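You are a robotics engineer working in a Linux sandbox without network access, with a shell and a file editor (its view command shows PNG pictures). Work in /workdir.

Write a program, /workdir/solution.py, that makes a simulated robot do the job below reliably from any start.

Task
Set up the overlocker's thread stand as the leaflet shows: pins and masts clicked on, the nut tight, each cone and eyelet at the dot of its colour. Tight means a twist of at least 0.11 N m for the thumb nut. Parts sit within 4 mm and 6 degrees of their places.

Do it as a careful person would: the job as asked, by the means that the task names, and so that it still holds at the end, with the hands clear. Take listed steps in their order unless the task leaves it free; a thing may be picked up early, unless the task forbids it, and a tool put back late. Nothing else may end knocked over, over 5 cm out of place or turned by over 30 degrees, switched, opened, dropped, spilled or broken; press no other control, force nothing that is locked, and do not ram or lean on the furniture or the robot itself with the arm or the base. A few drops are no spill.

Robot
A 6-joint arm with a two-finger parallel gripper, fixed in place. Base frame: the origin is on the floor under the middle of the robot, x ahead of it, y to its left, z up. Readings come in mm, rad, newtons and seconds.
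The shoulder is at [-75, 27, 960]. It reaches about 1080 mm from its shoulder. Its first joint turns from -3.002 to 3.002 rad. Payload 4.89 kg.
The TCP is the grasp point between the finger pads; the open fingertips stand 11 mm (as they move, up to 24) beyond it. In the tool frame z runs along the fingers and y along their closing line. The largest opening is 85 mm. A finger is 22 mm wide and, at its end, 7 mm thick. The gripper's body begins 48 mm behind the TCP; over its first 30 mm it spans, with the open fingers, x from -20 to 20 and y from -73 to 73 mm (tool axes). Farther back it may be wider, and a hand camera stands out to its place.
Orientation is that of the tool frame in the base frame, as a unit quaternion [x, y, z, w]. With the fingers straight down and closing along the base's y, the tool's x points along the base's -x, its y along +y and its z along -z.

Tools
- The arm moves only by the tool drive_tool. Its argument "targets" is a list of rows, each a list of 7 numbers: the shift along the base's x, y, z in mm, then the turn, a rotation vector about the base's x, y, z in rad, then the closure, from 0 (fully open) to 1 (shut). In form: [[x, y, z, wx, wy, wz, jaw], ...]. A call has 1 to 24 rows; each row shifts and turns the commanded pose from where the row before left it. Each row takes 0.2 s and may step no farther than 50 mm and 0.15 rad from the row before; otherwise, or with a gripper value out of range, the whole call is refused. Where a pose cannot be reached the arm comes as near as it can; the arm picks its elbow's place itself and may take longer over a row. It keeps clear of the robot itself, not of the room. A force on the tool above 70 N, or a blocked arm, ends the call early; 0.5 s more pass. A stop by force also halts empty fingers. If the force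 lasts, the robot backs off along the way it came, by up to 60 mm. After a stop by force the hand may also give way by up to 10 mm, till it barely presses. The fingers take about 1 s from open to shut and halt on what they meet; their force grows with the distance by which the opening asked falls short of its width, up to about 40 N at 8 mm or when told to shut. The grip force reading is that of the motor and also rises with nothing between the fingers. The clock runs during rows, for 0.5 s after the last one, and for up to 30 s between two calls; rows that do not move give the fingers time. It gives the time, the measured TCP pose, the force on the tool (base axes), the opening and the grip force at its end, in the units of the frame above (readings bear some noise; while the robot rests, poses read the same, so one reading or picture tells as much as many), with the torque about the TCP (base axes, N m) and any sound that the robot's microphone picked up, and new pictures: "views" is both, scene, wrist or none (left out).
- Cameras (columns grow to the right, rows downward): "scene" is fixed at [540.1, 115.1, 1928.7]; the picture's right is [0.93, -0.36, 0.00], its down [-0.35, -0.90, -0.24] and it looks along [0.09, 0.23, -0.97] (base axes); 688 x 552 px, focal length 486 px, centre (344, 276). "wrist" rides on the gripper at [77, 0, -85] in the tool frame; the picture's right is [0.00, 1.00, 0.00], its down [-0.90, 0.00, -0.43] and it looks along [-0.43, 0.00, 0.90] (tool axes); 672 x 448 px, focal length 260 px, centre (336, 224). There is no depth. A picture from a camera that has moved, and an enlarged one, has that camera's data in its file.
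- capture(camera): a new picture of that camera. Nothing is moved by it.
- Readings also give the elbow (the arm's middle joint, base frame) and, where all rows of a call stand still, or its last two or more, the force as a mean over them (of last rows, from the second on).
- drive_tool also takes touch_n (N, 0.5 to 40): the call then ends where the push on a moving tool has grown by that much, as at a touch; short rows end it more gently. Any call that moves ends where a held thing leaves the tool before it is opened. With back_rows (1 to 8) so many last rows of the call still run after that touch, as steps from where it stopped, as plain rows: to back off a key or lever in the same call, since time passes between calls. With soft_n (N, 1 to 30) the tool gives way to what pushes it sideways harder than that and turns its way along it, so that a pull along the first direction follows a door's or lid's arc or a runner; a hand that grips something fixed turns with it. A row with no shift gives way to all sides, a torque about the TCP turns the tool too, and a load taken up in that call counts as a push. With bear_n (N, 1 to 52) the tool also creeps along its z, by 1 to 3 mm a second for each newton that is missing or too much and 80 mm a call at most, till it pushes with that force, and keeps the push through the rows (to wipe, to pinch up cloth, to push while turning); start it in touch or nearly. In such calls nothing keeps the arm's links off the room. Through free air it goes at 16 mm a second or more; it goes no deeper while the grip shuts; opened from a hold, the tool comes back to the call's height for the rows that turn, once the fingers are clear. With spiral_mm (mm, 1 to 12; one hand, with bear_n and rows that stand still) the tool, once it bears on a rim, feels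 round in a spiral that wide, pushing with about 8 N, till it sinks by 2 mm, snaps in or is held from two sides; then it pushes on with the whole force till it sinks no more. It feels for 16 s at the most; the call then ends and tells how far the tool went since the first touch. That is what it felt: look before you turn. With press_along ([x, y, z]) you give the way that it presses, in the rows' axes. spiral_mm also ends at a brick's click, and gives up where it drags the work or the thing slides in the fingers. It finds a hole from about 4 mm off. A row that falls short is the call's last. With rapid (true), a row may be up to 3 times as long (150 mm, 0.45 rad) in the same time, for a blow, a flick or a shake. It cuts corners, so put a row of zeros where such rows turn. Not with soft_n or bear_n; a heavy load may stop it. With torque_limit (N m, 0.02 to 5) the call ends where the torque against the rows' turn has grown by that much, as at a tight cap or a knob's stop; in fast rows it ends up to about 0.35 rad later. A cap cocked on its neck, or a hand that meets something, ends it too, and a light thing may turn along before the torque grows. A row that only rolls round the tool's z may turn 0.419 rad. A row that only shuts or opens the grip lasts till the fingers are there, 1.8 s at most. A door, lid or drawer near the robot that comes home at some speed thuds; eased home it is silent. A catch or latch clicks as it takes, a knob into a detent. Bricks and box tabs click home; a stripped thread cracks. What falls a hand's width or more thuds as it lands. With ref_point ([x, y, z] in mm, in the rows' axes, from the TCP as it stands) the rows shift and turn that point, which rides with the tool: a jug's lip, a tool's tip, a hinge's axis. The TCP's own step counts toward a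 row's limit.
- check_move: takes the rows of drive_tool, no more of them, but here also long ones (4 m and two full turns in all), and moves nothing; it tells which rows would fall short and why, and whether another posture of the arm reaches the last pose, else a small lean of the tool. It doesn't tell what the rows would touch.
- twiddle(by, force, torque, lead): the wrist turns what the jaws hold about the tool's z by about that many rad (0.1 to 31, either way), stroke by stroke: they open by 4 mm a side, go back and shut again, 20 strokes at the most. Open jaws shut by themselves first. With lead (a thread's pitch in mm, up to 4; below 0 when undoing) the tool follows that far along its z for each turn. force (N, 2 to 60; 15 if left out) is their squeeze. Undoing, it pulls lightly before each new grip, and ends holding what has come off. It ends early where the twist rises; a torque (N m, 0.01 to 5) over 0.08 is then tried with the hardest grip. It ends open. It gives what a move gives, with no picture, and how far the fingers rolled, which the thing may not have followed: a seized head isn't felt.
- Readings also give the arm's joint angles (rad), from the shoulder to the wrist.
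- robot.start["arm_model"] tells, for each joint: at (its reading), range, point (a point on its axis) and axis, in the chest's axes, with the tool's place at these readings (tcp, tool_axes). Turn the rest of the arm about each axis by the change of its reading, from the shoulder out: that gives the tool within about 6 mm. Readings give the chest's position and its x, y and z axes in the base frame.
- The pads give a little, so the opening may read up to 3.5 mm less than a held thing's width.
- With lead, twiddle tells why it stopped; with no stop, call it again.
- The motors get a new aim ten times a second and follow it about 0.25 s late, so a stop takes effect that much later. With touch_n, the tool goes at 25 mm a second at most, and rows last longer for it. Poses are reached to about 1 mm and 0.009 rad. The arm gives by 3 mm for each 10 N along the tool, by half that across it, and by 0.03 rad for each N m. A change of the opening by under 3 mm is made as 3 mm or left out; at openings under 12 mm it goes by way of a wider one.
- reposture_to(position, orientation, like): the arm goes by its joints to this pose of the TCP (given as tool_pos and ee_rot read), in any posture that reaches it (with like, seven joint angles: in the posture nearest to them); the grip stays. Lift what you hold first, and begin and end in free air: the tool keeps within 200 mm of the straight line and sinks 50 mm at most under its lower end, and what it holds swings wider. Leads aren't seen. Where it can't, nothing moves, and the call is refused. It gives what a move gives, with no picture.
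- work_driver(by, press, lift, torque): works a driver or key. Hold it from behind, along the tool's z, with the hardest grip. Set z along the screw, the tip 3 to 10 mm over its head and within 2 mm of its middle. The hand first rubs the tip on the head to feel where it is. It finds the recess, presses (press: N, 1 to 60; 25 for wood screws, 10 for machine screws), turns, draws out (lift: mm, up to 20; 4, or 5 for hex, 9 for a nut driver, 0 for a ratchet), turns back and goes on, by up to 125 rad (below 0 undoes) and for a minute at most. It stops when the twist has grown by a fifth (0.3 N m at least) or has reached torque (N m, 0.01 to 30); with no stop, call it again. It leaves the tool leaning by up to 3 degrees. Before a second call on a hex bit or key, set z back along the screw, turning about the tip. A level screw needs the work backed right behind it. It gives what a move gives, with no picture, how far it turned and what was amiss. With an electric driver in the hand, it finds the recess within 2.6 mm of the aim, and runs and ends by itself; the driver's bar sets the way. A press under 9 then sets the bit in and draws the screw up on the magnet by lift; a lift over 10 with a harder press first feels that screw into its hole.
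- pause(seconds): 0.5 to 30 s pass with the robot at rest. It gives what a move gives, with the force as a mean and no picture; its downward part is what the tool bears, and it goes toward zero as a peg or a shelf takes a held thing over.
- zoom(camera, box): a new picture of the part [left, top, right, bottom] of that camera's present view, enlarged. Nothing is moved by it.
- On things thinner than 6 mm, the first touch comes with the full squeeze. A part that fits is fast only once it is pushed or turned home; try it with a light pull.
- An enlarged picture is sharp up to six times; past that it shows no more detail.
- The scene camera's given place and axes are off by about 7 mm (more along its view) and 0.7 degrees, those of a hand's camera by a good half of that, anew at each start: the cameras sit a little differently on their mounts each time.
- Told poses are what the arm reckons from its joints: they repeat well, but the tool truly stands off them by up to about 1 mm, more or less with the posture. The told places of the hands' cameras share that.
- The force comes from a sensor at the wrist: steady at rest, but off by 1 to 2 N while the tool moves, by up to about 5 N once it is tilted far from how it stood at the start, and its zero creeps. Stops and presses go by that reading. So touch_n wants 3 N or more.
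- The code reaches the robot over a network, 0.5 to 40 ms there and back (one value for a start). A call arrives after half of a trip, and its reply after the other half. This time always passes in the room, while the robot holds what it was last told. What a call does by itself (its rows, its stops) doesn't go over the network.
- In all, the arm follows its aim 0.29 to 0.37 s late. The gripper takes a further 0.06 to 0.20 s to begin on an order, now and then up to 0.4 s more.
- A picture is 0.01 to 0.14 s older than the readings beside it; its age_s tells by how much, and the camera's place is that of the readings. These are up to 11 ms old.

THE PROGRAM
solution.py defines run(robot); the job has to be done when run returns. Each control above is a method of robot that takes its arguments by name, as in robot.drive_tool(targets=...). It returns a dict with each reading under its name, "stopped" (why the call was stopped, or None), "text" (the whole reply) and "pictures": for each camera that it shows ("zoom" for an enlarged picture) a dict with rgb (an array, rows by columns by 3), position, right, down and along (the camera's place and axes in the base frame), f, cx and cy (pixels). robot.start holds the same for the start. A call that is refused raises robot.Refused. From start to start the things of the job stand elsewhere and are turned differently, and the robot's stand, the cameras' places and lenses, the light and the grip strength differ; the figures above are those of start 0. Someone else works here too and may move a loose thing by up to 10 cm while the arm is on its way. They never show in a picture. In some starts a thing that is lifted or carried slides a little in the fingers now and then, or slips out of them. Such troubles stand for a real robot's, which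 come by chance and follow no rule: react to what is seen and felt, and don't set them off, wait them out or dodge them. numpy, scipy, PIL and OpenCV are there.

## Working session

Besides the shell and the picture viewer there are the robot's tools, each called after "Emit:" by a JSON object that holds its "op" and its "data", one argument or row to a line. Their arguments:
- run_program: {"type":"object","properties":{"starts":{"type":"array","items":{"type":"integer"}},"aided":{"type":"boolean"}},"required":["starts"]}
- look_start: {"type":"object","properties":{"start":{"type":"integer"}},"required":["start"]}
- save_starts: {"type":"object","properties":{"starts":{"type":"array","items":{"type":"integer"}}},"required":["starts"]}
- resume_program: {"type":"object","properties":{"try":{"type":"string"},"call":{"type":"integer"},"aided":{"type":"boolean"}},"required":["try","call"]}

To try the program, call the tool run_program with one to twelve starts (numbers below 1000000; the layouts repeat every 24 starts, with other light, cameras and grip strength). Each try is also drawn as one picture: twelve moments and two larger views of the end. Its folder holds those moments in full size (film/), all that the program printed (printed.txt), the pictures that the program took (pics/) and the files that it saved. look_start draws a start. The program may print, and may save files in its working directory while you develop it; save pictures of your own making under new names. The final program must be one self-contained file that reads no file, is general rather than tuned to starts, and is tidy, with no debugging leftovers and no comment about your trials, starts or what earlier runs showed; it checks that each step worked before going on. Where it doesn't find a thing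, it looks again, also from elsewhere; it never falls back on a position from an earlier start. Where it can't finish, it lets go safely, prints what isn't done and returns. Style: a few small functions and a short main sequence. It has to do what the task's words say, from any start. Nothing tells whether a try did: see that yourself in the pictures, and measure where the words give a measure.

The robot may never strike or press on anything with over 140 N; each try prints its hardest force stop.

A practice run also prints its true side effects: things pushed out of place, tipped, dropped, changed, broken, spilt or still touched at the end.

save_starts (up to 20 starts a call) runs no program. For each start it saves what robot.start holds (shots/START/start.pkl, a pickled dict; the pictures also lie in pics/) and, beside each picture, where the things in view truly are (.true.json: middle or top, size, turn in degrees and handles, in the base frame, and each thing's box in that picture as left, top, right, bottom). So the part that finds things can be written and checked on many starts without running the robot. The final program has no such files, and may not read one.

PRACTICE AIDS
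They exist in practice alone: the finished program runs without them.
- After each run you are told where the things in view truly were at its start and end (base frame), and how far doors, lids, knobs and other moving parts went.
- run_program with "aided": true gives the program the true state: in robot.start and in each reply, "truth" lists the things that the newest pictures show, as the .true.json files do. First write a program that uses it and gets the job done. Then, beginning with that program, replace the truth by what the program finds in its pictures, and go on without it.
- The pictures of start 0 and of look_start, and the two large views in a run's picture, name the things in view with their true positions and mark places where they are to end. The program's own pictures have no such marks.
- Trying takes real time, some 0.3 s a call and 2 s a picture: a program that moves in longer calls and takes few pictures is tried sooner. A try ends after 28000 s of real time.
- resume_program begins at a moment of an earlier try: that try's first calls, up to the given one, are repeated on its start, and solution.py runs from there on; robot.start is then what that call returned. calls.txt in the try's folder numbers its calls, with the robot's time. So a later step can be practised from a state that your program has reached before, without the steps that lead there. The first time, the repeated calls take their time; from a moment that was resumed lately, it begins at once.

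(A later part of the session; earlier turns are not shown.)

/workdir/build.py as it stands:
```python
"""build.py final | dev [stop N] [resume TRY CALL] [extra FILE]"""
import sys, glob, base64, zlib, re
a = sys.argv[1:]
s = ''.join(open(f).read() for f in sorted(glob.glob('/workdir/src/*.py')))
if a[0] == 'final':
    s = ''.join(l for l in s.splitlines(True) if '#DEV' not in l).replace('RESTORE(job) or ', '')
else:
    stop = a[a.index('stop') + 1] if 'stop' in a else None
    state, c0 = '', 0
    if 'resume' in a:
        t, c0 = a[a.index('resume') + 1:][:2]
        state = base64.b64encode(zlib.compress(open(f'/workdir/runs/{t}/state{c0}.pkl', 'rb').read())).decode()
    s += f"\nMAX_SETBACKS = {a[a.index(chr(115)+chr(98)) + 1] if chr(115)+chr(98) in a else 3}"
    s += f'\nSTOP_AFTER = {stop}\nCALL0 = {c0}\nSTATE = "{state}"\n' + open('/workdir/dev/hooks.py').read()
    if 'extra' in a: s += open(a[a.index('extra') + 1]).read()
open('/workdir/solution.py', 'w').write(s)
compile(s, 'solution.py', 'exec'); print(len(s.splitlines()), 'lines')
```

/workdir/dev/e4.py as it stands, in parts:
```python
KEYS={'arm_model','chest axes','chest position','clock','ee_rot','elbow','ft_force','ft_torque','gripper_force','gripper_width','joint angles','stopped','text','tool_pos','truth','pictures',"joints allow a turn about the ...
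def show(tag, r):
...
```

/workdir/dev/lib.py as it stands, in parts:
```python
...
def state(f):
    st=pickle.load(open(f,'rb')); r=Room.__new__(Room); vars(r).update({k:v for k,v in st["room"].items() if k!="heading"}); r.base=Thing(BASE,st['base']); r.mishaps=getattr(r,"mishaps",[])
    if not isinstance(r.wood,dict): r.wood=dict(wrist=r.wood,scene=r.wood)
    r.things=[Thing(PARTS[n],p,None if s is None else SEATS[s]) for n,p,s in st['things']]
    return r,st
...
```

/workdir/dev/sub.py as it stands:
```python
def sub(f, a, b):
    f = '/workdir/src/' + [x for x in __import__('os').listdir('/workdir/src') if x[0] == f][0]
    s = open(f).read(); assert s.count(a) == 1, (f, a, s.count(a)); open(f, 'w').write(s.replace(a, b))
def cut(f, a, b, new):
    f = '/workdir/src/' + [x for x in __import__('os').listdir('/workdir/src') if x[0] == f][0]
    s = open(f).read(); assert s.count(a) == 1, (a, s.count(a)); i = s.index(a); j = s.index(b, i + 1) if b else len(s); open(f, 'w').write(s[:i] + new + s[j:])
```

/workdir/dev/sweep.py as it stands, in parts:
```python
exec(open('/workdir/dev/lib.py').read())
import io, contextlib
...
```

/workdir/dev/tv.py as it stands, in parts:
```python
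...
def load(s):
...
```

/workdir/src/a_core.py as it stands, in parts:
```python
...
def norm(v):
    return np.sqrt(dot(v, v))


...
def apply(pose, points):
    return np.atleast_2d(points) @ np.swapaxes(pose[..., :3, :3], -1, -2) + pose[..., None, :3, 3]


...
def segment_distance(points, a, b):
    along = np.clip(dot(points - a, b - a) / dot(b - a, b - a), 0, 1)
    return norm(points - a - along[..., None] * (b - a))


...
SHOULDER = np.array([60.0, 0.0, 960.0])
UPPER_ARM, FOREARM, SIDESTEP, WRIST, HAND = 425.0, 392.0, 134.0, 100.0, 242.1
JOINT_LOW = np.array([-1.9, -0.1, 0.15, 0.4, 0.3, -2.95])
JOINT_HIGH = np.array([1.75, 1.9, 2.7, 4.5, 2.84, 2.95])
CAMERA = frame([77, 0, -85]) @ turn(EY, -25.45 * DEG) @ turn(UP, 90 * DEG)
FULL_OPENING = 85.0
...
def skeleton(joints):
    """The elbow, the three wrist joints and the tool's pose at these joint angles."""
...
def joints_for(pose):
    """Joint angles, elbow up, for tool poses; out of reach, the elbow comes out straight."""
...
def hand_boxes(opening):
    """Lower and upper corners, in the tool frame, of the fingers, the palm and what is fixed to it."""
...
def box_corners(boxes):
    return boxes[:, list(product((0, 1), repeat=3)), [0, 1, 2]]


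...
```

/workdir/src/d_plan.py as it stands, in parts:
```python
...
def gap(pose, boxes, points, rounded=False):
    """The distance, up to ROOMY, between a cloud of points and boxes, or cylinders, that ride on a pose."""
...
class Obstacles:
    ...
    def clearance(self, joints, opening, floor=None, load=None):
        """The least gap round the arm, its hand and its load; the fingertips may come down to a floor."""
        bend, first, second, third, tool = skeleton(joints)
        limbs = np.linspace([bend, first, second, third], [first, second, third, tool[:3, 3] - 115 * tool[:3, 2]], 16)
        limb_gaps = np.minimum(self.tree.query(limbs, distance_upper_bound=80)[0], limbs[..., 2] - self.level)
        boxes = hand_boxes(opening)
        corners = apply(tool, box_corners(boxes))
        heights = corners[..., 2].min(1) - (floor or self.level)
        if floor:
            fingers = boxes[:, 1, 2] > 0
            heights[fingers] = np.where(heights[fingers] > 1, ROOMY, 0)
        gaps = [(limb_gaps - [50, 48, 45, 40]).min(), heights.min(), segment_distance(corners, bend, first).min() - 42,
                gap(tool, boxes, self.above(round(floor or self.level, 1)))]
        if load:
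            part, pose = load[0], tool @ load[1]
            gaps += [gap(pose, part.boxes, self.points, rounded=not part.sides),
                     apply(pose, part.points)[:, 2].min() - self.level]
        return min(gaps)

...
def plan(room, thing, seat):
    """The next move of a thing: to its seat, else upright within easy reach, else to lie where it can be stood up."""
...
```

```bash
cd /workdir; nproc; cat dev/lib.py | head -40; python3 - <<'EOF'
exec(open('/workdir/dev/sub.py').read())
sub('a', """JOINT_LOW = np.array([-1.9, -0.1, 0.15, 0.4, 0.3, -2.95])
JOINT_HIGH = np.array([1.75, 1.9, 2.7, 4.5, 2.84, 2.95])
""", """# The fifth joint stays well short of where the fingers near the forearm, for there the robot swings to another posture.
JOINT_LOW = np.array([-1.9, -0.1, 0.15, 0.4, 0.45, -2.95])
JOINT_HIGH = np.array([1.75, 1.9, 2.7, 4.3, 2.4, 2.95])
""")
sub('d', """        gaps = [(limb_gaps - [50, 48, 45, 40]).min(), heights.min(), segment_distance(corners, bend, first).min() - 42,
                gap(tool, boxes, self.above(round(floor or self.level, 1)))]
""", """        gaps = [(limb_gaps - [50, 48, 45, 40]).min(), heights.min(), segment_distance(corners, bend, first).min() - 42,
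                segment_distance(corners + first - second, SHOULDER, bend).min() - 85,
                gap(tool, boxes, self.above(round(floor or self.level, 1)))]
""")
EOF
cat > dev/upper.py <<'EOF'
import re, glob
exec(open('/workdir/src/a_core.py').read())
Q = set()
for f in glob.glob('/workdir/runs/*/printed.txt'):
    for l in open(f):
        if l.startswith('   plan'):
            m = re.findall(r'\[([^\]]*)\]', l)
            for x in m:
                x = tuple(map(float, x.split()))
                if len(x) == 6: Q.add(x)
Q = np.array(list(Q)); print(Q.min(0), Q.max(0))
G = []
for q in Q:
    bend, first, second, third, tool = skeleton(q)
    G.append(segment_distance(apply(tool, box_corners(hand_boxes(85.))) + first - second, SHOULDER, bend).min())
print(np.sort(G)[:20].round())
EOF
python3 dev/upper.py; awk 'length > 120' src/*.py | grep -v DEV
```

```text
2
import pickle,time,sys,glob,os,json
exec(''.join(open(f).read() for f in sorted(glob.glob('/workdir/src/*.py'))))
np.set_printoptions(precision=2, suppress=True, linewidth=220)
TRUTH=lambda t:''
CHECKPOINT=SETBACK=LOOKED=lambda *j:0
PARTS={p.name:p for p in [BASE,PIN,HOLDER,MAST,EXTENSION,BAR,NUT,*CONES.values()]}
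SEATS=[s for st in LEAFLET for s in st]
def pic(f):
    j=json.load(open(f[:-4]+'.json')); j['rgb']=cv2.imread(f)[...,::-1].copy(); return j
def viewof(f): c='wrist' if 'wrist' in f else 'scene'; return View.of(dict(pictures={c:pic(f)}),c)
def hand(f,mount=np.eye(4),width=85):
    v=viewof(f); tool=v.pose@inv(CAMERA); v.pose=v.pose@mount
    return v.without(apply(tool,box_corners(hand_boxes(width)))),tool
def state(f):
    st=pickle.load(open(f,'rb')); r=Room.__new__(Room); vars(r).update({k:v for k,v in st["room"].items() if k!="heading"}); r.base=Thing(BASE,st['base']); r.mishaps=getattr(r,"mishaps",[])
    if not isinstance(r.wood,dict): r.wood=dict(wrist=r.wood,scene=r.wood)
    r.things=[Thing(PARTS[n],p,None if s is None else SEATS[s]) for n,p,s in st['things']]
    return r,st
def draw(v,items,out,k=3,box=None):
    im=cv2.resize(np.uint8(np.clip(v.rgb,0,255))[...,::-1],None,fx=k,fy=k,interpolation=cv2.INTER_CUBIC)
    allp=[]
    for n,(part,pose) in enumerate(items):
        p=outline(v,part,pose)[0]
        px=(v.project(apply(pose,p))+.5)*k-.5; allp.append(px)
        for x,y in px: cv2.circle(im,(int(x*16),int(y*16)),12,[(255,0,255),(0,255,0),(0,0,255)][n%3],-1,cv2.LINE_AA,4)
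    if box is True:
        p=np.concatenate(allp); lo=np.maximum(p.min(0)-20*k,0).astype(int); hi=(p.max(0)+20*k).astype(int); im=im[lo[1]:hi[1],lo[0]:hi[0]]
    elif box: im=im[box[1]*k:box[3]*k,box[0]*k:box[2]*k]
    cv2.imwrite(out,im)
import zlib
def fits(run):
    out=[]
    ps=[(f,json.load(open(f[:-4]+'.json'))) for f in sorted(glob.glob(f"runs/{run}/pics/*wrist.png"),key=lambda f:int(os.path.basename(f).split("_")[0]))]
    with open(f'runs/{run}/fits.pkl','rb') as f:
        while True:
            try: d=pickle.load(f)
            except EOFError: break
            out.append(d)
    calls=sorted({d['call'] for d in out})
    res=[]; k=0; last=None
[-1.78  0.06  0.16  0.64  0.35 -2.93] [1.72 1.57 2.65 4.18 2.79 2.84]
[289. 296. 296. 297. 302. 307. 311. 316. 317. 318. 318. 319. 319. 322.
 322. 322. 325. 325. 326. 330.]
```

```bash
cd /workdir; cat > dev/replan.py <<'EOF'
import re
exec(open('/workdir/dev/lib.py').read())
cases, seen = [], set()
for f in sorted(glob.glob('/workdir/runs/*/printed.txt'))[::-1]:
    call = None
    for l in open(f):
        if l.startswith('@call'): call = l.split()[1]
        if l.startswith('   examine'): ex = l
        if l.startswith('   plan') and call:
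            m = re.findall(r'\[([^\]]*)\]', l)
            if len(m) != 2: continue
            a, b = [np.array(x.split(), float) for x in m]
            if len(a) != 6 or len(b) != 6: continue
            key = (tuple((a * 4).round()), l.split(' cost')[0])
            s = os.path.dirname(f) + f'/state{call}.pkl'
            if (max(a[4], b[4]) > 2.33 or min(a[4], b[4]) < 0.5 or max(a[3], b[3]) > 4.1) and key not in seen and os.path.exists(s):
                seen.add(key); cases.append((s, l, a, ex))
print(len(cases))
for s, l, a, ex in cases[int(sys.argv[1])::2]:
    try:
        room, st = state(s)
        for k, v in dict(heading=0).items(): pass
        name = l.split(' cost')[0][8:]
        where = skeleton(a)[-1][:3, 3]
        thing = min((t for t in room.loose if t.part.name == name), key=lambda t: norm(t.middle - where))
        seat = next(x for x in room.open_seats if x.part is thing.part)
        t0 = time.time(); mv = plan(room, thing, seat)
        print(s.split('/')[-2:], l.strip()[5:170], flush=True)
        print('      ->', mv and (round(mv.cost), mv.goal[2, 2].round(), bool(mv.seat), joints_for(mv.pick), joints_for(mv.goal @ mv.grasp)), f'{time.time() - t0:.1f}s', flush=True)
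    except Exception as e: print(s, 'ERR', repr(e)[:100], flush=True)
EOF
(timeout 200 python3 dev/replan.py 0 > /tmp/r0.txt 2>&1 &  timeout 200 python3 dev/replan.py 1 > /tmp/r1.txt 2>&1; wait); cat /tmp/r0.txt /tmp/r1.txt | sed 's/array//g; s/np.float64//g' | cut -c1-220
```

```text
51
['047_start29044', 'state33.pkl'] spool pin cost 343 w 8 askew 0.0 up 1 seat False lean 29->70 q [ 0.96  0.66  1.74  2.17  1.13 -2.08] -> [ 1.56  1.05  1.45  2.52  2.79 -1.59]
      -> (349, (1.0), False, ([ 0.98,  0.64,  1.77,  2.24,  1.2 , -2.02]), ([0.99, 1.18, 0.9 , 0.97, 0.63, 0.38])) 1.8s
['044_start253', 'state668.pkl'] red cone cost 285 w 48 askew 0.0 up 1 seat False lean 48->55 q [ 1.08  0.98  1.26  2.05  2.39 -1.32] -> [0.94 0.8  1.98 3.72 1.77 0.14]
      -> (294, (1.0), False, ([ 1.07,  0.95,  1.28,  2.09,  2.32, -1.37]), ([0.95, 0.85, 1.98, 3.86, 1.78, 0.13])) 2.6s
['042_start261', 'state106.pkl'] spool pin cost 309 w 8 askew 0.0 up 1 seat False lean 44->55 q [1.17 0.77 2.23 3.74 1.75 0.2 ] -> [ 1.62  0.95  1.59  2.93  2.47 -2.06]
      -> (306, (1.0), False, ([1.17, 0.77, 2.23, 3.74, 1.75, 0.19]), ([1.06, 0.87, 1.92, 3.43, 0.79, 2.38])) 1.5s
['042_start258', 'state124.pkl'] spool pin cost 292 w 8 askew 0.0 up 1 seat False lean 44->55 q [1.01 0.84 1.93 3.45 1.92 0.4 ] -> [ 1.43  1.01  1.21  1.93  2.5  -1.22]
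      -> (293, (1.0), False, ([1.  , 0.84, 1.94, 3.46, 1.92, 0.39]), ([0.89, 0.88, 1.95, 3.59, 0.91, 2.56])) 1.3s
['042_start252', 'state241.pkl'] spool pin cost 285 w 8 askew 0.0 up 1 seat False lean 44->55 q [1.19 0.75 2.3  3.75 1.91 0.38] -> [ 1.39  0.78  1.98  3.    2.51 -1.87]
      -> (285, (1.0), False, ([1.19, 0.75, 2.31, 3.76, 1.9 , 0.37]), ([0.66, 0.78, 2.35, 3.73, 0.76, 2.32])) 1.6s
['041_start263', 'state322.pkl'] long mast cost 293 w 12 askew 0.0 up 1 seat False lean 46->50 q [ 0.06  1.2   0.78  1.74  2.34 -1.24] -> [0.1  0.77 2.11 3.75 1.65 0.07]
      -> (299, (1.0), False, ([ 0.04,  1.17,  0.82,  1.8 ,  2.26, -1.29]), ([0.1 , 0.83, 2.12, 3.9 , 1.66, 0.06])) 1.6s
['041_start259', 'state88.pkl'] spool pin cost 289 w 8 askew 0.0 up 1 seat False lean 44->55 q [-0.15  0.78  2.14  3.6   1.94  0.41] -> [ 0.16  0.96  1.41  2.39  2.53 -1.59]
      -> (291, (1.0), False, ([-0.12,  0.84,  2.14,  3.74,  1.99, -2.73]), ([-0.2 ,  0.85,  1.97,  3.69,  1.42, -0.13])) 0.7s
['041_start255', 'state49.pkl'] spool pin cost 279 w 8 askew 0.0 up 1 seat False lean 49->50 q [ 1.46  0.88  1.65  2.68  2.41 -1.77] -> [1.24 0.86 1.96 3.68 1.72 0.13]
      -> (285, (1.0), False, ([1.42, 0.82, 1.65, 2.62, 2.23, 1.33]), ([0.92, 1.07, 1.  , 1.26, 0.81, 0.58])) 1.7s
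['041_start250', 'state104.pkl'] spool pin cost 293 w 8 askew 0.0 up 1 seat False lean 49->50 q [ 1.49  0.75  2.05  3.04  2.39 -1.9 ] -> [1.43 0.86 1.96 3.69 1.6  0.02]
      -> (302, (1.0), False, ([ 1.47,  0.7 ,  2.05,  2.98,  2.3 , -1.9 ]), ([1.43, 0.91, 1.96, 3.83, 1.6 , 0.02])) 2.2s
['041_start250', 'state268.pkl'] long mast cost 277 w 12 askew 0.0 up 1 seat False lean 46->50 q [ 0.35  1.12  1.    2.08  2.37 -1.51] -> [-0.03  0.8   1.99  3.67  1.55 -0.02]
      -> (283, (1.0), False, ([ 0.33,  1.09,  1.03,  2.11,  2.28, -1.55]), ([-0.03,  0.86,  2.  ,  3.81,  1.54, -0.02])) 1.5s
['040_start247', 'state34.pkl'] spool pin cost 283 w 8 askew 0.0 up 1 seat False lean 49->50 q [ 0.04  0.8   1.91  2.96  2.39 -1.92] -> [-0.2   0.82  2.12  3.8   1.68  0.1 ]
      -> (290, (1.0), False, ([0.01, 0.76, 1.92, 2.92, 2.3 , 1.21]), ([-0.03,  1.17,  0.73,  1.09,  2.15, -0.47])) 2.4s
['040_start245', 'state65.pkl'] spool pin cost 298 w 8 askew 0.0 up 1 seat False lean 44->55 q [1.26 0.87 1.84 3.44 1.82 0.27] -> [ 1.46  0.94  1.5   2.6   2.52 -1.76]
      -> (299, (1.0), False, ([1.25, 0.87, 1.85, 3.45, 1.8 , 0.25]), ([0.93, 0.88, 1.97, 3.63, 0.93, 2.59])) 1.3s
['040_start243', 'state292.pkl'] long mast cost 279 w 12 askew 0.0 up 1 seat False lean 46->50 q [ 0.46  1.19  0.81  1.85  2.35 -1.35] -> [ 0.17  0.8   1.98  3.65  1.43 -0.12]
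      -> (286, (1.0), False, ([ 0.42,  1.13,  0.89,  1.94,  2.19, -1.44]), ([ 0.16,  0.91,  1.99,  3.94,  1.41, -0.1 ])) 1.6s
['040_start241', 'state47.pkl'] spool pin cost 282 w 8 askew 0.0 up 1 seat False lean 49->50 q [ 1.37  0.94  1.58  2.87  2.36 -2.05] -> [1.11 0.85 1.99 3.72 1.62 0.04]
      -> (288, (1.0), False, ([1.31, 0.88, 1.58, 2.76, 2.18, 1.08]), ([0.82, 0.93, 1.98, 3.71, 0.81, 2.55])) 1.2s
['038_start84', 'state139.pkl'] spool pin cost 285 w 8 askew 0.0 up 1 seat False lean 44->55 q [1.19 0.76 2.31 3.77 1.89 0.35] -> [ 1.39  0.78  1.98  3.    2.51 -1.87]
      -> (285, (1.0), False, ([1.19, 0.76, 2.31, 3.76, 1.9 , 0.37]), ([0.66, 0.79, 2.35, 3.73, 0.76, 2.32])) 1.7s
['038_start45', 'state91.pkl'] spool pin cost 303 w 8 askew 0.0 up 1 seat False lean 39->60 q [ 0.93  0.65  2.07  2.9   0.92 -1.29] -> [ 1.64  1.02  1.5   2.97  2.55 -2.09]
      -> (309, (1.0), False, ([0.91, 0.68, 2.09, 2.97, 0.83, 1.86]), ([ 1.32,  0.92,  1.91,  3.79,  1.51, -0.04])) 2.5s
['035_start43', 'state123.pkl'] spool pin cost 310 w 8 askew 0.0 up 1 seat False lean 44->55 q [-0.33  0.8   2.57  4.13  1.63  0.06] -> [ 0.1   1.25  0.6   1.15  2.3  -0.67]
      -> (440, (-0.0), False, ([-0.37,  0.46,  2.29,  2.98,  1.57,  0.02]), ([-0.07,  0.78,  1.58,  2.59,  1.63,  0.27])) 0.9s
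['033_start18', 'state186.pkl'] spool pin cost 283 w 8 askew 0.0 up 1 seat False lean 44->55 q [ 1.03  0.82  2.    3.55  1.34 -0.25] -> [ 1.4   0.97  1.3   2.03  2.51 -1.27]
      -> (283, (1.0), False, ([ 1.02,  0.82,  2.  ,  3.54,  1.32, -0.28]), ([0.84, 0.87, 1.99, 3.58, 0.87, 2.51])) 1.0s
['028_start59', 'state147.pkl'] spool pin cost 299 w 8 askew 0.0 up 1 seat False lean 34->65 q [ 0.6   0.59  2.    2.48  1.   -1.77] -> [ 1.27  0.93  2.01  3.5   2.62 -2.21]
      -> (308, (1.0), False, ([ 0.64,  0.58,  1.98,  2.49,  1.08, -1.72]), ([0.41, 0.84, 1.57, 1.31, 0.86, 0.32])) 2.4s
['028_start56', 'state491.pkl'] spool pin cost 306 w 8 askew 0.0 up 1 seat False lean 39->60 q [-0.66  0.68  2.22  3.57  1.67  0.12] -> [ 0.16  0.99  1.64  3.18  2.52 -2.22]
      -> (309, (1.0), False, ([-0.66,  0.68,  2.22,  3.57,  1.67,  0.12]), ([ 0.09,  0.99,  1.79,  3.67,  2.23, -2.68])) 0.9s
['027_start32', 'state423.pkl'] mast extension cost 315 w 12 askew 0.0 up 1 seat False lean 27->75 q [-1.1   0.94  1.08  1.6   1.38 -2.75] -> [-1.64  1.    1.3   1.31  0.49  0.53]
      -> (333, (1.0), False, ([-1.11,  0.96,  1.06,  1.56,  1.37, -2.76]), ([-1.64,  1.  ,  1.3 ,  1.31,  0.49,  0.53])) 1.6s
['027_start30', 'state118.pkl'] spool pin cost 284 w 8 askew 0.0 up 1 seat False lean 44->55 q [ 0.87  0.77  2.31  3.83  1.48 -0.1 ] -> [ 1.29  0.79  1.77  2.46  2.53 -1.46]
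      -> (0, (1.0), True, ([ 0.93,  0.57,  1.83,  2.4 ,  1.57, -0.12]), ([0.39, 0.93, 1.09, 2.02, 1.57, 0.1 ])) 0.1s
['027_start28', 'state365.pkl'] long mast cost 283 w 12 askew 0.0 up 1 seat False lean 46->50 q [ 0.39  1.21  0.83  2.1   2.37 -1.65] -> [0.24 0.81 1.97 3.64 1.76 0.16]
      -> (287, (1.0), False, ([0.35, 1.17, 0.82, 2.05, 2.19, 1.49]), ([-0.05,  1.29,  0.47,  0.81,  1.02,  0.36])) 1.3s
['027_start25', 'state152.pkl'] spool pin cost 283 w 8 askew 0.0 up 1 seat False lean 49->50 q [ 1.4   0.94  1.55  2.79  2.38 -1.98] -> [1.08 0.84 2.01 3.73 1.6  0.02]
      -> (289, (1.0), False, ([1.35, 0.88, 1.55, 2.68, 2.2 , 1.16]), ([0.85, 0.94, 1.96, 3.72, 0.83, 2.58])) 1.1s
['026_start2', 'state772.pkl'] green cone cost 280 w 48 askew 0.0 up 1 seat False lean 47->50 q [ 1.03  1.07  1.15  2.36  2.38 -1.77] -> [ 0.81  0.73  2.02  3.61  1.39 -0.15]
      -> (297, (1.0), False, ([ 1.  ,  1.05,  1.15,  2.34,  2.25, -1.79]), ([0.93, 0.92, 1.92, 3.96, 1.78, 0.1 ])) 2.7s
/workdir/runs/024_start7/state62.pkl ERR AttributeError("'Room' object has no attribute 'insets'")
51
['047_start29044', 'state66.pkl'] spool pin cost 343 w 8 askew 0.0 up 1 seat False lean 34->65 q [ 0.87  0.7   1.62  1.81  1.27 -2.64] -> [ 1.53  1.03  1.65  3.36  2.56 -2.35]
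      -> (334, (1.0), False, ([0.85, 0.74, 1.56, 1.71, 1.23, 0.46]), ([1.29, 0.94, 1.96, 3.94, 1.78, 0.13])) 1.4s
['042_start261', 'state70.pkl'] spool pin cost 297 w 8 askew 0.0 up 1 seat False lean 44->55 q [1.15 0.76 2.19 3.62 1.98 0.47] -> [ 1.62  0.95  1.59  2.93  2.47 -2.06]
      -> (297, (1.0), False, ([1.14, 0.76, 2.2 , 3.63, 1.96, 0.45]), ([1.06, 0.87, 1.92, 3.43, 0.79, 2.38])) 1.5s
['042_start260', 'state68.pkl'] spool pin cost 284 w 8 askew 0.0 up 1 seat False lean 44->55 q [1.18 0.92 1.7  3.37 1.73 0.17] -> [ 1.42  0.93  1.38  2.04  2.5  -1.24]
      -> (286, (1.0), False, ([1.19, 0.93, 1.69, 3.36, 1.76, 0.2 ]), ([0.84, 0.85, 2.07, 3.64, 0.87, 2.51])) 0.9s
['042_start252', 'state192.pkl'] spool pin cost 307 w 8 askew 0.0 up 1 seat False lean 44->55 q [ 1.18  0.76  1.55  1.64  1.96 -0.45] -> [ 1.01  0.84  2.36  4.16  1.54 -0.02]
      -> (303, (1.0), False, ([ 1.17,  0.76,  1.54,  1.63,  1.95, -0.44]), ([1.21, 0.83, 2.27, 3.99, 1.98, 0.31])) 1.5s
['041_start263', 'state71.pkl'] spool pin cost 344 w 8 askew 0.0 up 1 seat False lean 59->40 q [ 1.09  0.85  1.52  1.62  2.35 -0.64] -> [1.16 0.7  2.05 3.45 1.65 0.09]
      -> (354, (1.0), False, ([ 1.1 ,  0.92,  1.42,  1.46,  2.37, -0.54]), ([1.16, 0.66, 2.02, 3.29, 1.64, 0.09])) 1.4s
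['041_start259', 'state53.pkl'] spool pin cost 284 w 8 askew 0.0 up 1 seat False lean 49->50 q [ 0.08  1.07  1.15  2.18  2.42 -1.53] -> [-0.2   0.85  1.97  3.69  1.42 -0.13]
      -> (293, (1.0), False, ([ 0.06,  1.04,  1.15,  2.17,  2.33, -1.54]), ([-0.2 ,  0.91,  1.97,  3.83,  1.41, -0.12])) 1.7s
['041_start259', 'state137.pkl'] spool pin cost 283 w 8 askew 0.0 up 1 seat False lean 44->55 q [-0.06  0.86  1.88  3.5   1.7   0.14] -> [ 0.16  0.96  1.41  2.39  2.53 -1.59]
      -> (287, (1.0), False, ([-0.03,  0.87,  1.86,  3.46,  1.79,  0.23]), ([ 0.07,  0.94,  1.78,  3.52,  2.18, -2.64])) 1.2s
['041_start250', 'state33.pkl'] spool pin cost 289 w 8 askew 0.0 up 1 seat False lean 44->55 q [ 1.19  0.78  2.16  3.65  1.28 -0.32] -> [ 1.72  0.95  1.54  2.77  2.5  -1.91]
      -> (290, (1.0), False, ([ 1.19,  0.78,  2.15,  3.65,  1.29, -0.31]), ([1.17, 0.88, 1.94, 3.53, 0.86, 2.49])) 1.3s
['041_start250', 'state153.pkl'] spool pin cost 288 w 8 askew 0.0 up 1 seat False lean 44->55 q [ 1.16  0.92  1.2   1.38  1.73 -0.17] -> [1.14 0.87 2.31 4.14 1.65 0.05]
      -> (289, (1.0), False, ([ 1.16,  0.92,  1.21,  1.38,  1.73, -0.17]), ([1.32, 0.85, 2.2 , 3.92, 2.07, 0.39])) 1.3s
['041_start249', 'state34.pkl'] spool pin cost 279 w 8 askew 0.0 up 1 seat False lean 49->50 q [ 1.32  0.8   1.85  2.82  2.4  -1.8 ] -> [1.05 0.84 2.04 3.75 1.58 0.  ]
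      -> (287, (1.0), False, ([ 1.29,  0.76,  1.86,  2.79,  2.31, -1.82]), ([1.05, 0.89, 2.04, 3.9 , 1.58, 0.  ])) 1.7s
['040_start247', 'state120.pkl'] spool pin cost 281 w 8 askew 0.0 up 1 seat False lean 44->55 q [-0.3   0.81  1.98  3.46  1.16 -0.47] -> [ 0.14  0.92  1.51  2.48  2.53 -1.64]
      -> (281, (1.0), False, ([-0.32,  0.86,  2.  ,  3.58,  1.08,  2.66]), ([-0.25,  0.83,  2.04,  3.73,  1.38, -0.16])) 1.4s
['040_start245', 'state101.pkl'] spool pin cost 308 w 8 askew 0.0 up 1 seat False lean 59->40 q [ 1.4   0.9   1.69  2.62  2.59 -1.6 ] -> [ 0.84  0.82  1.77  3.21  1.22 -0.45]
      -> (305, (1.0), False, ([ 1.33,  0.8 ,  1.73,  2.63,  2.33, -1.71]), ([1.19, 0.9 , 2.01, 3.87, 1.69, 0.08])) 1.9s
['040_start242', 'state137.pkl'] spool pin cost 316 w 8 askew 0.0 up 1 seat False lean 29->70 q [ 1.02  1.33  0.33  1.18  1.46 -2.93] -> [ 1.41  1.09  1.51  3.02  2.76 -2.02]
      -> (321, (1.0), False, ([ 1.02,  1.32,  0.35,  1.18,  1.45, -2.92]), ([0.76, 0.91, 1.47, 1.48, 0.57, 0.6 ])) 1.2s
['040_start241', 'state117.pkl'] spool pin cost 328 w 8 askew 0.0 up 1 seat False lean 29->70 q [0.88 0.83 1.4  1.94 1.98 2.2 ] -> [0.21 0.85 2.15 3.09 0.35 1.67]
      -> (327, (1.0), False, ([0.88, 0.82, 1.4 , 1.95, 1.99, 2.19]), ([0.57, 1.35, 0.48, 0.61, 1.37, 0.08])) 2.0s
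['038_start84', 'state278.pkl'] long mast cost 282 w 12 askew 0.0 up 1 seat False lean 41->55 q [0.13 0.81 1.96 3.48 1.67 0.11] -> [ 0.38  0.99  1.18  1.89  2.5  -1.22]
      -> (283, (1.0), False, ([0.14, 0.81, 1.95, 3.47, 1.69, 0.14]), ([-0.15,  1.06,  0.93,  1.26,  0.87,  0.63])) 0.9s
['035_start65', 'state94.pkl'] spool pin cost 281 w 8 askew 0.0 up 1 seat False lean 44->55 q [ 0.78  0.76  2.02  3.22  0.93 -0.91] -> [ 1.42  0.96  1.3   1.98  2.5  -1.23]
      -> (281, (1.0), False, ([0.77, 0.76, 2.02, 3.2 , 0.92, 2.21]), ([1.09, 0.89, 2.06, 3.91, 1.61, 0.03])) 1.3s
['035_start42', 'state185.pkl'] spool pin cost 569 w 8 askew 12.0 up -0 seat False lean 59->59 q [ 1.29  1.09  1.49  3.28  2.39 -2.43] -> [0.82 0.92 1.89 3.26 0.62 2.11]
      -> (579, (-0.0), False, ([ 1.29,  1.09,  1.49,  3.3 ,  2.38, -2.45]), ([0.9 , 0.97, 1.97, 3.76, 0.88, 2.61])) 1.9s
['033_start17', 'state103.pkl'] spool pin cost 282 w 8 askew 0.0 up 1 seat False lean 44->55 q [1.31 0.88 1.82 3.46 1.68 0.12] -> [ 1.42  0.97  1.3   1.99  2.5  -1.23]
      -> (282, (1.0), False, ([1.31, 0.88, 1.82, 3.46, 1.68, 0.11]), ([0.96, 0.88, 1.99, 3.66, 0.95, 2.62])) 0.9s
['028_start58', 'state146.pkl'] spool pin cost 288 w 8 askew 0.0 up 1 seat False lean 44->55 q [1.09 0.91 1.22 1.37 1.55 0.02] -> [1.1  0.87 2.3  4.13 1.61 0.03]
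      -> (288, (1.0), False, ([1.08, 0.91, 1.22, 1.37, 1.55, 0.03]), ([1.28, 0.86, 2.2 , 3.93, 2.04, 0.36])) 0.9s
['027_start32', 'state162.pkl'] spool pin cost 291 w 8 askew 0.0 up 1 seat False lean 44->55 q [-0.95  0.61  1.83  1.74  1.25  0.36] -> [-0.14  0.89  1.75  3.05  2.47  1.06]
      -> (292, (1.0), False, ([-0.95,  0.61,  1.84,  1.74,  1.25,  0.36]), ([-0.72,  0.88,  2.  ,  3.7 ,  1.  , -0.47])) 1.6s
['027_start31', 'state272.pkl'] spool pin cost 281 w 8 askew 0.0 up 1 seat False lean 44->55 q [-0.22  0.82  2.    3.57  1.38 -0.21] -> [ 0.15  0.92  1.5   2.46  2.53 -1.61]
      -> (0, (1.0), True, ([-0.16,  0.74,  1.5 ,  2.24,  1.57,  0.1 ]), ([-0.93,  0.59,  1.74,  2.33,  1.57,  0.07])) 0.1s
['027_start28', 'state183.pkl'] spool pin cost 284 w 8 askew 0.0 up 1 seat False lean 44->55 q [1.32 0.84 1.95 3.52 1.8  0.25] -> [ 1.55  0.91  1.52  2.46  2.53 -1.6 ]
      -> (284, (1.0), False, ([1.32, 0.84, 1.94, 3.51, 1.8 , 0.25]), ([ 1.42,  0.93,  1.81,  3.56,  2.14, -2.67])) 1.4s
['027_start25', 'state23.pkl'] spool pin cost 282 w 8 askew 0.0 up 1 seat False lean 49->50 q [ 1.37  0.94  1.58  2.88  2.36 -2.06] -> [1.08 0.84 2.01 3.73 1.6  0.02]
      -> (288, (1.0), False, ([1.32, 0.87, 1.59, 2.75, 2.18, 1.09]), ([0.85, 0.94, 1.96, 3.72, 0.83, 2.58])) 1.3s
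['026_start4', 'state268.pkl'] spool pin cost 283 w 8 askew 0.0 up 1 seat False lean 44->55 q [1.28 0.85 1.94 3.54 1.64 0.07] -> [ 1.53  0.92  1.51  2.49  2.53 -1.63]
      -> (284, (1.0), False, ([1.31, 0.85, 1.92, 3.51, 1.75, 0.19]), ([1.03, 0.89, 1.97, 3.68, 1.  , 2.68])) 1.9s
/workdir/runs/025_start7/state176.pkl ERR AttributeError("'Room' object has no attribute 'insets'")
```

```bash
cd /workdir; python3 - <<'EOF'
exec(open('/workdir/dev/sub.py').read())
sub('a', "2.7, 4.3, 2.4, 2.95", "2.7, 4.5, 2.4, 2.95")
import pickle, glob
f = sorted(glob.glob('/workdir/shots/*/start.pkl'))[0]
m = pickle.load(open(f,'rb'))['arm_model']
print(str(m)[:1200])
EOF
python3 build.py final; cp solution.py bak/final_051.py; diff bak/final_045.py solution.py; awk 'length > 120' solution.py; python3 -m pyflakes solution.py 2>&1 | head; python3 -c "import solution"
```

```text
{'at': [1.37724, 0.15202, 0.0, 1.82195, 1.97344, 1.5708, 1.37741], 'range': [[-2.96706, 2.96706], [-1.65806, 1.95477], [0.0, 0.0], [0.03491, 2.86234], [-1.15192, 4.76475], [-2.96706, 2.96706], [-3.05433, 3.05433]], 'point': [[60.0, 0.0, 0.0], [-75.4, 26.6, 0.0], [-75.4, 26.6, 0.0], [65.5, 64.5, 420.1], [134.9, 418.3, 266.3], [10.3, 442.8, 266.3], [29.5, 540.9, 166.3]], 'axis': [[0.0, 0.0, 1.0], [-0.9813, 0.1924, 0.0], [0.0, 0.0, 0.0], [-0.9813, 0.1924, 0.0], [0.9813, -0.1924, 0.0], [-0.1924, -0.9813, 0.0005], [-0.0001, -0.0005, -1.0]], 'slides': [False, False, False, False, False, False, False], 'tcp': [29.5, 540.8, 24.2], 'tool_axes': [[-1.0, 0.0001, 0.0001], [0.0001, 1.0, -0.0005], [-0.0001, -0.0005, -1.0]]}
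2182 lines
89,90c89,91
< JOINT_LOW = np.array([-1.9, -0.1, 0.15, 0.4, 0.3, -2.95])
< JOINT_HIGH = np.array([1.75, 1.9, 2.7, 4.5, 2.84, 2.95])
---
> # The fifth joint stays well short of where the fingers near the forearm, for there the robot swings to another posture.
> JOINT_LOW = np.array([-1.9, -0.1, 0.15, 0.4, 0.45, -2.95])
> JOINT_HIGH = np.array([1.75, 1.9, 2.7, 4.5, 2.4, 2.95])
1074a1076
>                 segment_distance(corners + first - second, SHOULDER, bend).min() - 85,
python3.13: No module named pyflakes
```

Emit:
{"op": "run_program", "data": {
  "starts": [120004,144021,168018,192012,216023,240019,264010,288007]
}}

```text
start 120004: the program ran to its end; ended at 1662 s after 712 calls; force stops 0; side effects: none; picture: runs/051_start120004/film.png
truly, at the start (base frame, mm): thread stand base middle [659.0, 526.0, 756.0], turned -59.0 degrees; cone holder middle [766.0, 202.0, 756.0], turned 2.0 degrees; thread cone middle [366.0, 818.0, 795.0], turned 148.0 degrees; cone holder middle [937.0, 267.0, 756.0], turned 119.0 degrees; thread cone middle [430.0, 475.0, 795.0], turned 146.0 degrees; cone holder middle [605.0, 324.0, 756.0], turned -167.0 degrees; thread cone middle [443.0, 700.0, 795.0], turned 135.0 degrees; cone holder middle [795.0, 309.0, 756.0], turned 176.0 degrees; thread cone middle [286.0, 661.0, 795.0], turned -40.0 degrees; thread guide bar middle [574.0, 230.0, 746.0], turned -46.0 degrees; long mast middle [1010.0, 187.0, 752.0], turned 162.0 degrees; mast extension middle [901.0, 192.0, 796.0], turned -51.0 degrees; spool pin middle [186.0, 607.0, 748.0], turned -71.0 degrees; spool pin middle [228.0, 537.0, 748.0], turned -46.0 degrees; spool pin middle [327.0, 528.0, 748.0], turned -42.0 degrees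; spool pin middle [473.0, 382.0, 749.0], turned 106.0 degrees
truly, at the end (base frame, mm): thread stand base middle [659.0, 526.0, 756.0], turned -59.0 degrees; thread cone middle [589.0, 620.0, 807.0], turned 153.0 degrees; thread cone middle [629.0, 552.0, 807.0], turned 162.0 degrees; thread cone middle [668.0, 485.0, 807.0], turned 151.0 degrees; thread cone middle [708.0, 419.0, 807.0], turned -39.0 degrees; thread guide bar middle [697.0, 548.0, 950.0], turned -59.0 degrees; long mast middle [703.0, 552.0, 815.0], turned -149.0 degrees; mast extension middle [703.0, 552.0, 911.0], turned -59.0 degrees; thumb nut middle [703.0, 552.0, 964.0], turned 89.0 degrees
Setback: the arm stopped short (stopped in row 7: the held thing left the tool; the commanded pose is now the measured one).
Setback: the arm stopped short (stopped in row 9: the held thing left the tool; the commanded pose is now the measured one).
Setback: the long mast does not sit in the hand as it should.
Setback: the arm stopped short (stopped in row 5: the held thing left the tool; the commanded pose is now the measured one).
Setback: the arm stopped short (stopped in row 24: the held thing left the tool; the commanded pose is now the measured one).
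The thread stand is set up.

start 144021: the program ran to its end; ended at 1101 s after 509 calls; force stops 0; side effects: none; picture: runs/051_start144021/film.png
truly, at the start (base frame, mm): thread stand base middle [521.0, 588.0, 756.0], turned 44.0 degrees; cone holder middle [687.0, 465.0, 756.0], turned -119.0 degrees; thread cone middle [289.0, 817.0, 795.0], turned -13.0 degrees; cone holder middle [743.0, 285.0, 756.0], turned -12.0 degrees; thread cone middle [342.0, 636.0, 795.0], turned 65.0 degrees; cone holder middle [797.0, 403.0, 756.0], turned 179.0 degrees; thread cone middle [423.0, 747.0, 795.0], turned -13.0 degrees; cone holder middle [578.0, 437.0, 756.0], turned 103.0 degrees; thread cone middle [228.0, 712.0, 795.0], turned 54.0 degrees; thread guide bar middle [584.0, 213.0, 746.0], turned -41.0 degrees; long mast middle [1017.0, 239.0, 752.0], turned -41.0 degrees; mast extension middle [868.0, 211.0, 796.0], turned -53.0 degrees; spool pin middle [157.0, 618.0, 748.0], turned -111.0 degrees; spool pin middle [199.0, 648.0, 773.0], turned -36.0 degrees; spool pin middle [214.0, 586.0, 748.0], turned 170.0 degrees; spool pin middle [274.0, 554.0, 749.0], turned -150.0 degrees
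truly, at the end (base frame, mm): thread stand base middle [521.0, 588.0, 756.0], turned 44.0 degrees; cone holder middle [502.0, 552.0, 780.0], turned -104.0 degrees; thread cone middle [447.0, 498.0, 807.0], turned 32.0 degrees; cone holder middle [559.0, 606.0, 780.0], turned 17.0 degrees; thread cone middle [503.0, 552.0, 807.0], turned 109.0 degrees; cone holder middle [447.0, 498.0, 780.0], turned -151.0 degrees; thread cone middle [559.0, 607.0, 807.0], turned 32.0 degrees; cone holder middle [614.0, 661.0, 780.0], turned 118.0 degrees; thread cone middle [614.0, 661.0, 807.0], turned 114.0 degrees; thread guide bar middle [491.0, 620.0, 950.0], turned 44.0 degrees; long mast middle [485.0, 625.0, 815.0], turned -135.0 degrees; mast extension middle [485.0, 625.0, 911.0], turned -45.0 degrees; thumb nut middle [485.0, 625.0, 964.0], turned -83.0 degrees
The thread stand is set up.

start 168018: the program ran to its end; ended at 1814 s after 781 calls; force stops 0; side effects: none; picture: runs/051_start168018/film.png
truly, at the start (base frame, mm): thread stand base middle [668.0, 536.0, 756.0], turned 131.0 degrees; cone holder middle [480.0, 458.0, 756.0], turned 83.0 degrees; thread cone middle [393.0, 858.0, 795.0], turned 66.0 degrees; cone holder middle [852.0, 55.0, 756.0], turned -72.0 degrees; thread cone middle [473.0, 677.0, 795.0], turned -42.0 degrees; cone holder middle [817.0, 348.0, 756.0], turned 82.0 degrees; thread cone middle [671.0, 767.0, 795.0], turned 18.0 degrees; cone holder middle [879.0, 434.0, 756.0], turned 144.0 degrees; thread cone middle [377.0, 719.0, 795.0], turned -22.0 degrees; thread guide bar middle [687.0, 213.0, 746.0], turned 123.0 degrees; long mast middle [883.0, 306.0, 752.0], turned -134.0 degrees; mast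 extension middle [879.0, 183.0, 796.0], turned -58.0 degrees; spool pin middle [228.0, 743.0, 748.0], turned -102.0 degrees; spool pin middle [303.0, 630.0, 748.0], turned 102.0 degrees; spool pin middle [359.0, 541.0, 748.0], turned -97.0 degrees; spool pin middle [394.0, 609.0, 749.0], turned -152.0 degrees
truly, at the end (base frame, mm): thread stand base middle [668.0, 536.0, 756.0], turned 131.0 degrees; thread cone middle [755.0, 456.0, 807.0], turned 92.0 degrees; thread cone middle [702.0, 514.0, 807.0], turned 149.0 degrees; thread cone middle [652.0, 573.0, 807.0], turned 10.0 degrees; thread cone middle [601.0, 632.0, 807.0], turned -56.0 degrees; thread guide bar middle [635.0, 508.0, 950.0], turned 131.0 degrees; long mast middle [629.0, 503.0, 815.0], turned -139.0 degrees; mast extension middle [629.0, 503.0, 911.0], turned -49.0 degrees; thumb nut middle [629.0, 503.0, 964.0], turned -159.0 degrees
Setback: the cone holder slipped out of the fingers.
Setback: the arm stopped short (stopped in row 23: the held thing left the tool; the commanded pose is now the measured one).
Setback: the arm stopped short (stopped in row 9: the held thing left the tool; the commanded pose is now the measured one).
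Setback: the arm stopped short (stopped in row 16: the held thing left the tool; the commanded pose is now the measured one).
Setback: the arm stopped short (stopped in row 19: the held thing left the tool; the commanded pose is now the measured one).
Setback: the arm stopped short (stopped in row 20: the held thing left the tool; the commanded pose is now the measured one).
The thread stand is set up.

start 192012: the program ran to its end; ended at 1071 s after 517 calls; force stops 0; side effects: none; picture: runs/051_start192012/film.png
truly, at the start (base frame, mm): thread stand base middle [590.0, 412.0, 756.0], turned -45.0 degrees; cone holder middle [760.0, 231.0, 756.0], turned 56.0 degrees; thread cone middle [341.0, 689.0, 795.0], turned -100.0 degrees; cone holder middle [803.0, -50.0, 756.0], turned -41.0 degrees; thread cone middle [361.0, 535.0, 795.0], turned -17.0 degrees; cone holder middle [682.0, 533.0, 756.0], turned -178.0 degrees; thread cone middle [587.0, 648.0, 795.0], turned -38.0 degrees; cone holder middle [775.0, 130.0, 756.0], turned 50.0 degrees; thread cone middle [189.0, 667.0, 795.0], turned -82.0 degrees; thread guide bar middle [563.0, 231.0, 746.0], turned -59.0 degrees; long mast middle [908.0, 248.0, 752.0], turned 100.0 degrees; mast extension middle [718.0, 104.0, 796.0], turned -39.0 degrees; spool pin middle [105.0, 562.0, 747.0], turned -66.0 degrees; spool pin middle [257.0, 560.0, 773.0], turned -73.0 degrees; spool pin middle [226.0, 474.0, 748.0], turned 163.0 degrees; spool pin middle [329.0, 410.0, 748.0], turned -156.0 degrees
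truly, at the end (base frame, mm): thread stand base middle [590.0, 412.0, 756.0], turned -45.0 degrees; cone holder middle [554.0, 431.0, 780.0], turned 41.0 degrees; thread cone middle [498.0, 488.0, 807.0], turned -145.0 degrees; cone holder middle [664.0, 321.0, 780.0], turned -8.0 degrees; thread cone middle [553.0, 432.0, 807.0], turned -47.0 degrees; cone holder middle [609.0, 376.0, 780.0], turned 151.0 degrees; thread cone middle [608.0, 377.0, 807.0], turned -68.0 degrees; cone holder middle [499.0, 487.0, 780.0], turned 65.0 degrees; thread cone middle [663.0, 322.0, 807.0], turned -111.0 degrees; thread guide bar middle [622.0, 443.0, 950.0], turned -45.0 degrees; long mast middle [627.0, 448.0, 815.0], turned -135.0 degrees; mast extension middle [627.0, 448.0, 911.0], turned 45.0 degrees; thumb nut middle [627.0, 448.0, 964.0], turned -75.0 degrees
The thread stand is set up.

start 216023: the program ran to its end; ended at 1363 s after 613 calls; force stops 0; side effects: none; picture: runs/051_start216023/film.png
truly, at the start (base frame, mm): thread stand base middle [708.0, 431.0, 756.0], turned 133.0 degrees; cone holder middle [708.0, 220.0, 756.0], turned -153.0 degrees; thread cone middle [382.0, 805.0, 795.0], turned 15.0 degrees; cone holder middle [677.0, 128.0, 756.0], turned -97.0 degrees; thread cone middle [422.0, 531.0, 795.0], turned 157.0 degrees; cone holder middle [1029.0, 68.0, 756.0], turned -132.0 degrees; thread cone middle [453.0, 723.0, 795.0], turned 152.0 degrees; cone holder middle [985.0, 279.0, 756.0], turned -148.0 degrees; thread cone middle [353.0, 634.0, 795.0], turned -111.0 degrees; thread guide bar middle [527.0, 356.0, 746.0], turned 139.0 degrees; long mast middle [847.0, 197.0, 752.0], turned 16.0 degrees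; mast extension middle [962.0, 140.0, 796.0], turned -51.0 degrees; spool pin middle [253.0, 790.0, 748.0], turned 153.0 degrees; spool pin middle [259.0, 594.0, 748.0], turned -102.0 degrees; spool pin middle [304.0, 509.0, 748.0], turned 82.0 degrees; spool pin middle [359.0, 446.0, 748.0], turned 179.0 degrees
truly, at the end (base frame, mm): thread stand base middle [708.0, 431.0, 756.0], turned 133.0 degrees; cone holder middle [745.0, 412.0, 780.0], turned -154.0 degrees; thread cone middle [798.0, 356.0, 807.0], turned -152.0 degrees; cone holder middle [797.0, 355.0, 780.0], turned -85.0 degrees; thread cone middle [744.0, 413.0, 807.0], turned 5.0 degrees; cone holder middle [638.0, 525.0, 780.0], turned -119.0 degrees; thread cone middle [692.0, 469.0, 807.0], turned -15.0 degrees; cone holder middle [692.0, 469.0, 780.0], turned -164.0 degrees; thread cone middle [638.0, 526.0, 807.0], turned 83.0 degrees; thread guide bar middle [676.0, 401.0, 950.0], turned 133.0 degrees; long mast middle [671.0, 396.0, 815.0], turned -137.0 degrees; mast extension middle [671.0, 396.0, 911.0], turned -47.0 degrees; thumb nut middle [671.0, 396.0, 964.0], turned 165.0 degrees
Setback: the spool pin does not sit in the hand as it should.
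The thread stand is set up.

start 240019: the program ran to its end; ended at 1357 s after 604 calls; force stops 0; side effects: none; picture: runs/051_start240019/film.png
truly, at the start (base frame, mm): thread stand base middle [543.0, -268.0, 756.0], turned 43.0 degrees; cone holder middle [551.0, -601.0, 756.0], turned -180.0 degrees; thread cone middle [1003.0, -236.0, 795.0], turned 101.0 degrees; cone holder middle [472.0, -648.0, 756.0], turned 100.0 degrees; thread cone middle [740.0, -77.0, 795.0], turned -134.0 degrees; cone holder middle [790.0, -424.0, 756.0], turned 46.0 degrees; thread cone middle [873.0, -323.0, 795.0], turned -149.0 degrees; cone holder middle [594.0, -471.0, 756.0], turned 149.0 degrees; thread cone middle [862.0, -136.0, 795.0], turned 44.0 degrees; thread guide bar middle [262.0, -507.0, 746.0], turned 34.0 degrees; long mast middle [367.0, -714.0, 752.0], turned -3.0 degrees; mast extension middle [358.0, -596.0, 796.0], turned -141.0 degrees; spool pin middle [843.0, -2.0, 748.0], turned 32.0 degrees; spool pin middle [759.0, 26.0, 773.0], turned -101.0 degrees; spool pin middle [677.0, -51.0, 748.0], turned -158.0 degrees; spool pin middle [542.0, -41.0, 745.0], turned 158.0 degrees
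truly, at the end (base frame, mm): thread stand base middle [543.0, -268.0, 756.0], turned 43.0 degrees; cone holder middle [638.0, -198.0, 780.0], turned -137.0 degrees; thread cone middle [466.0, -357.0, 807.0], turned -156.0 degrees; cone holder middle [524.0, -303.0, 780.0], turned 82.0 degrees; thread cone middle [524.0, -303.0, 807.0], turned -13.0 degrees; cone holder middle [581.0, -251.0, 780.0], turned 88.0 degrees; thread cone middle [581.0, -252.0, 807.0], turned -15.0 degrees; cone holder middle [466.0, -356.0, 780.0], turned 101.0 degrees; thread cone middle [639.0, -199.0, 807.0], turned 177.0 degrees; thread guide bar middle [513.0, -235.0, 950.0], turned 43.0 degrees; long mast middle [508.0, -230.0, 815.0], turned 133.0 degrees; mast extension middle [508.0, -230.0, 911.0], turned -137.0 degrees; spool pin middle [466.0, -357.0, 785.0], turned -41.0 degrees; spool pin middle [523.0, -304.0, 785.0], turned 88.0 degrees; thumb nut middle [508.0, -230.0, 964.0], turned 46.0 degrees
Setback: the arm stopped short (stopped in row 16: the held thing left the tool; the commanded pose is now the measured one).
Setback: the cone holder slipped out of the fingers.
The thread stand is set up.

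start 264010: the program ran to its end; ended at 1150 s after 530 calls; force stops 0; side effects: none; picture: runs/051_start264010/film.png
truly, at the start (base frame, mm): thread stand base middle [492.0, 541.0, 756.0], turned 34.0 degrees; cone holder middle [849.0, 57.0, 756.0], turned -28.0 degrees; thread cone middle [307.0, 811.0, 795.0], turned 34.0 degrees; cone holder middle [763.0, 139.0, 756.0], turned 38.0 degrees; thread cone middle [319.0, 643.0, 795.0], turned 40.0 degrees; cone holder middle [533.0, 307.0, 756.0], turned -42.0 degrees; thread cone middle [485.0, 770.0, 795.0], turned -103.0 degrees; cone holder middle [920.0, 292.0, 756.0], turned 50.0 degrees; thread cone middle [164.0, 710.0, 795.0], turned -39.0 degrees; thread guide bar middle [659.0, 268.0, 746.0], turned 41.0 degrees; long mast middle [835.0, 234.0, 752.0], turned 108.0 degrees; mast extension middle [728.0, 233.0, 796.0], turned -30.0 degrees; spool pin middle [99.0, 652.0, 748.0], turned -149.0 degrees; spool pin middle [163.0, 555.0, 748.0], turned -110.0 degrees; spool pin middle [241.0, 563.0, 749.0], turned 51.0 degrees; spool pin middle [293.0, 444.0, 748.0], turned -120.0 degrees
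truly, at the end (base frame, mm): thread stand base middle [492.0, 541.0, 756.0], turned 34.0 degrees; cone holder middle [466.0, 509.0, 780.0], turned 6.0 degrees; thread cone middle [401.0, 466.0, 807.0], turned 68.0 degrees; cone holder middle [597.0, 596.0, 780.0], turned 73.0 degrees; thread cone middle [466.0, 509.0, 807.0], turned 74.0 degrees; cone holder middle [532.0, 553.0, 780.0], turned -23.0 degrees; thread cone middle [531.0, 553.0, 807.0], turned -25.0 degrees; cone holder middle [402.0, 466.0, 780.0], turned 69.0 degrees; thread cone middle [596.0, 596.0, 807.0], turned -5.0 degrees; thread guide bar middle [467.0, 577.0, 950.0], turned 34.0 degrees; long mast middle [464.0, 584.0, 815.0], turned -146.0 degrees; mast extension middle [464.0, 584.0, 911.0], turned 34.0 degrees; thumb nut middle [464.0, 584.0, 964.0], turned -15.0 degrees
The thread stand is set up.

start 288007: the program ran to its end; ended at 1338 s after 630 calls; force stops 0; side effects: none; picture: runs/051_start288007/film.png
truly, at the start (base frame, mm): thread stand base middle [575.0, -398.0, 756.0], turned -132.0 degrees; cone holder middle [675.0, -516.0, 756.0], turned 177.0 degrees; thread cone middle [932.0, -184.0, 795.0], turned -168.0 degrees; cone holder middle [339.0, -825.0, 756.0], turned 69.0 degrees; thread cone middle [658.0, -143.0, 795.0], turned -132.0 degrees; cone holder middle [159.0, -574.0, 756.0], turned 166.0 degrees; thread cone middle [761.0, -447.0, 795.0], turned 94.0 degrees; cone holder middle [296.0, -685.0, 756.0], turned 53.0 degrees; thread cone middle [818.0, -104.0, 795.0], turned 48.0 degrees; thread guide bar middle [342.0, -368.0, 746.0], turned 75.0 degrees; long mast middle [222.0, -719.0, 752.0], turned 44.0 degrees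; mast extension middle [330.0, -580.0, 796.0], turned -148.0 degrees; spool pin middle [842.0, -3.0, 749.0], turned -139.0 degrees; spool pin middle [673.0, -34.0, 749.0], turned 106.0 degrees; spool pin middle [607.0, -74.0, 748.0], turned 48.0 degrees; spool pin middle [452.0, -201.0, 748.0], turned -178.0 degrees
truly, at the end (base frame, mm): thread stand base middle [575.0, -398.0, 756.0], turned -132.0 degrees; thread cone middle [644.0, -303.0, 807.0], turned 165.0 degrees; cone holder middle [487.0, -477.0, 780.0], turned 57.0 degrees; thread cone middle [591.0, -361.0, 807.0], turned -115.0 degrees; thread cone middle [539.0, -419.0, 807.0], turned 175.0 degrees; cone holder middle [539.0, -419.0, 780.0], turned -5.0 degrees; thread cone middle [488.0, -477.0, 807.0], turned 51.0 degrees; thread guide bar middle [608.0, -427.0, 950.0], turned -132.0 degrees; long mast middle [613.0, -432.0, 815.0], turned 138.0 degrees; mast extension middle [613.0, -432.0, 911.0], turned -132.0 degrees; spool pin middle [488.0, -476.0, 785.0], turned 90.0 degrees; spool pin middle [540.0, -418.0, 785.0], turned 90.0 degrees; thumb nut middle [613.0, -432.0, 964.0], turned 142.0 degrees
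Setback: the arm stopped short (stopped in row 16: the held thing left the tool; the commanded pose is now the measured one).
Setback: the guide bar did not come up.
Setback: the thumb nut is not where it should be.
The thread stand is set up.
```

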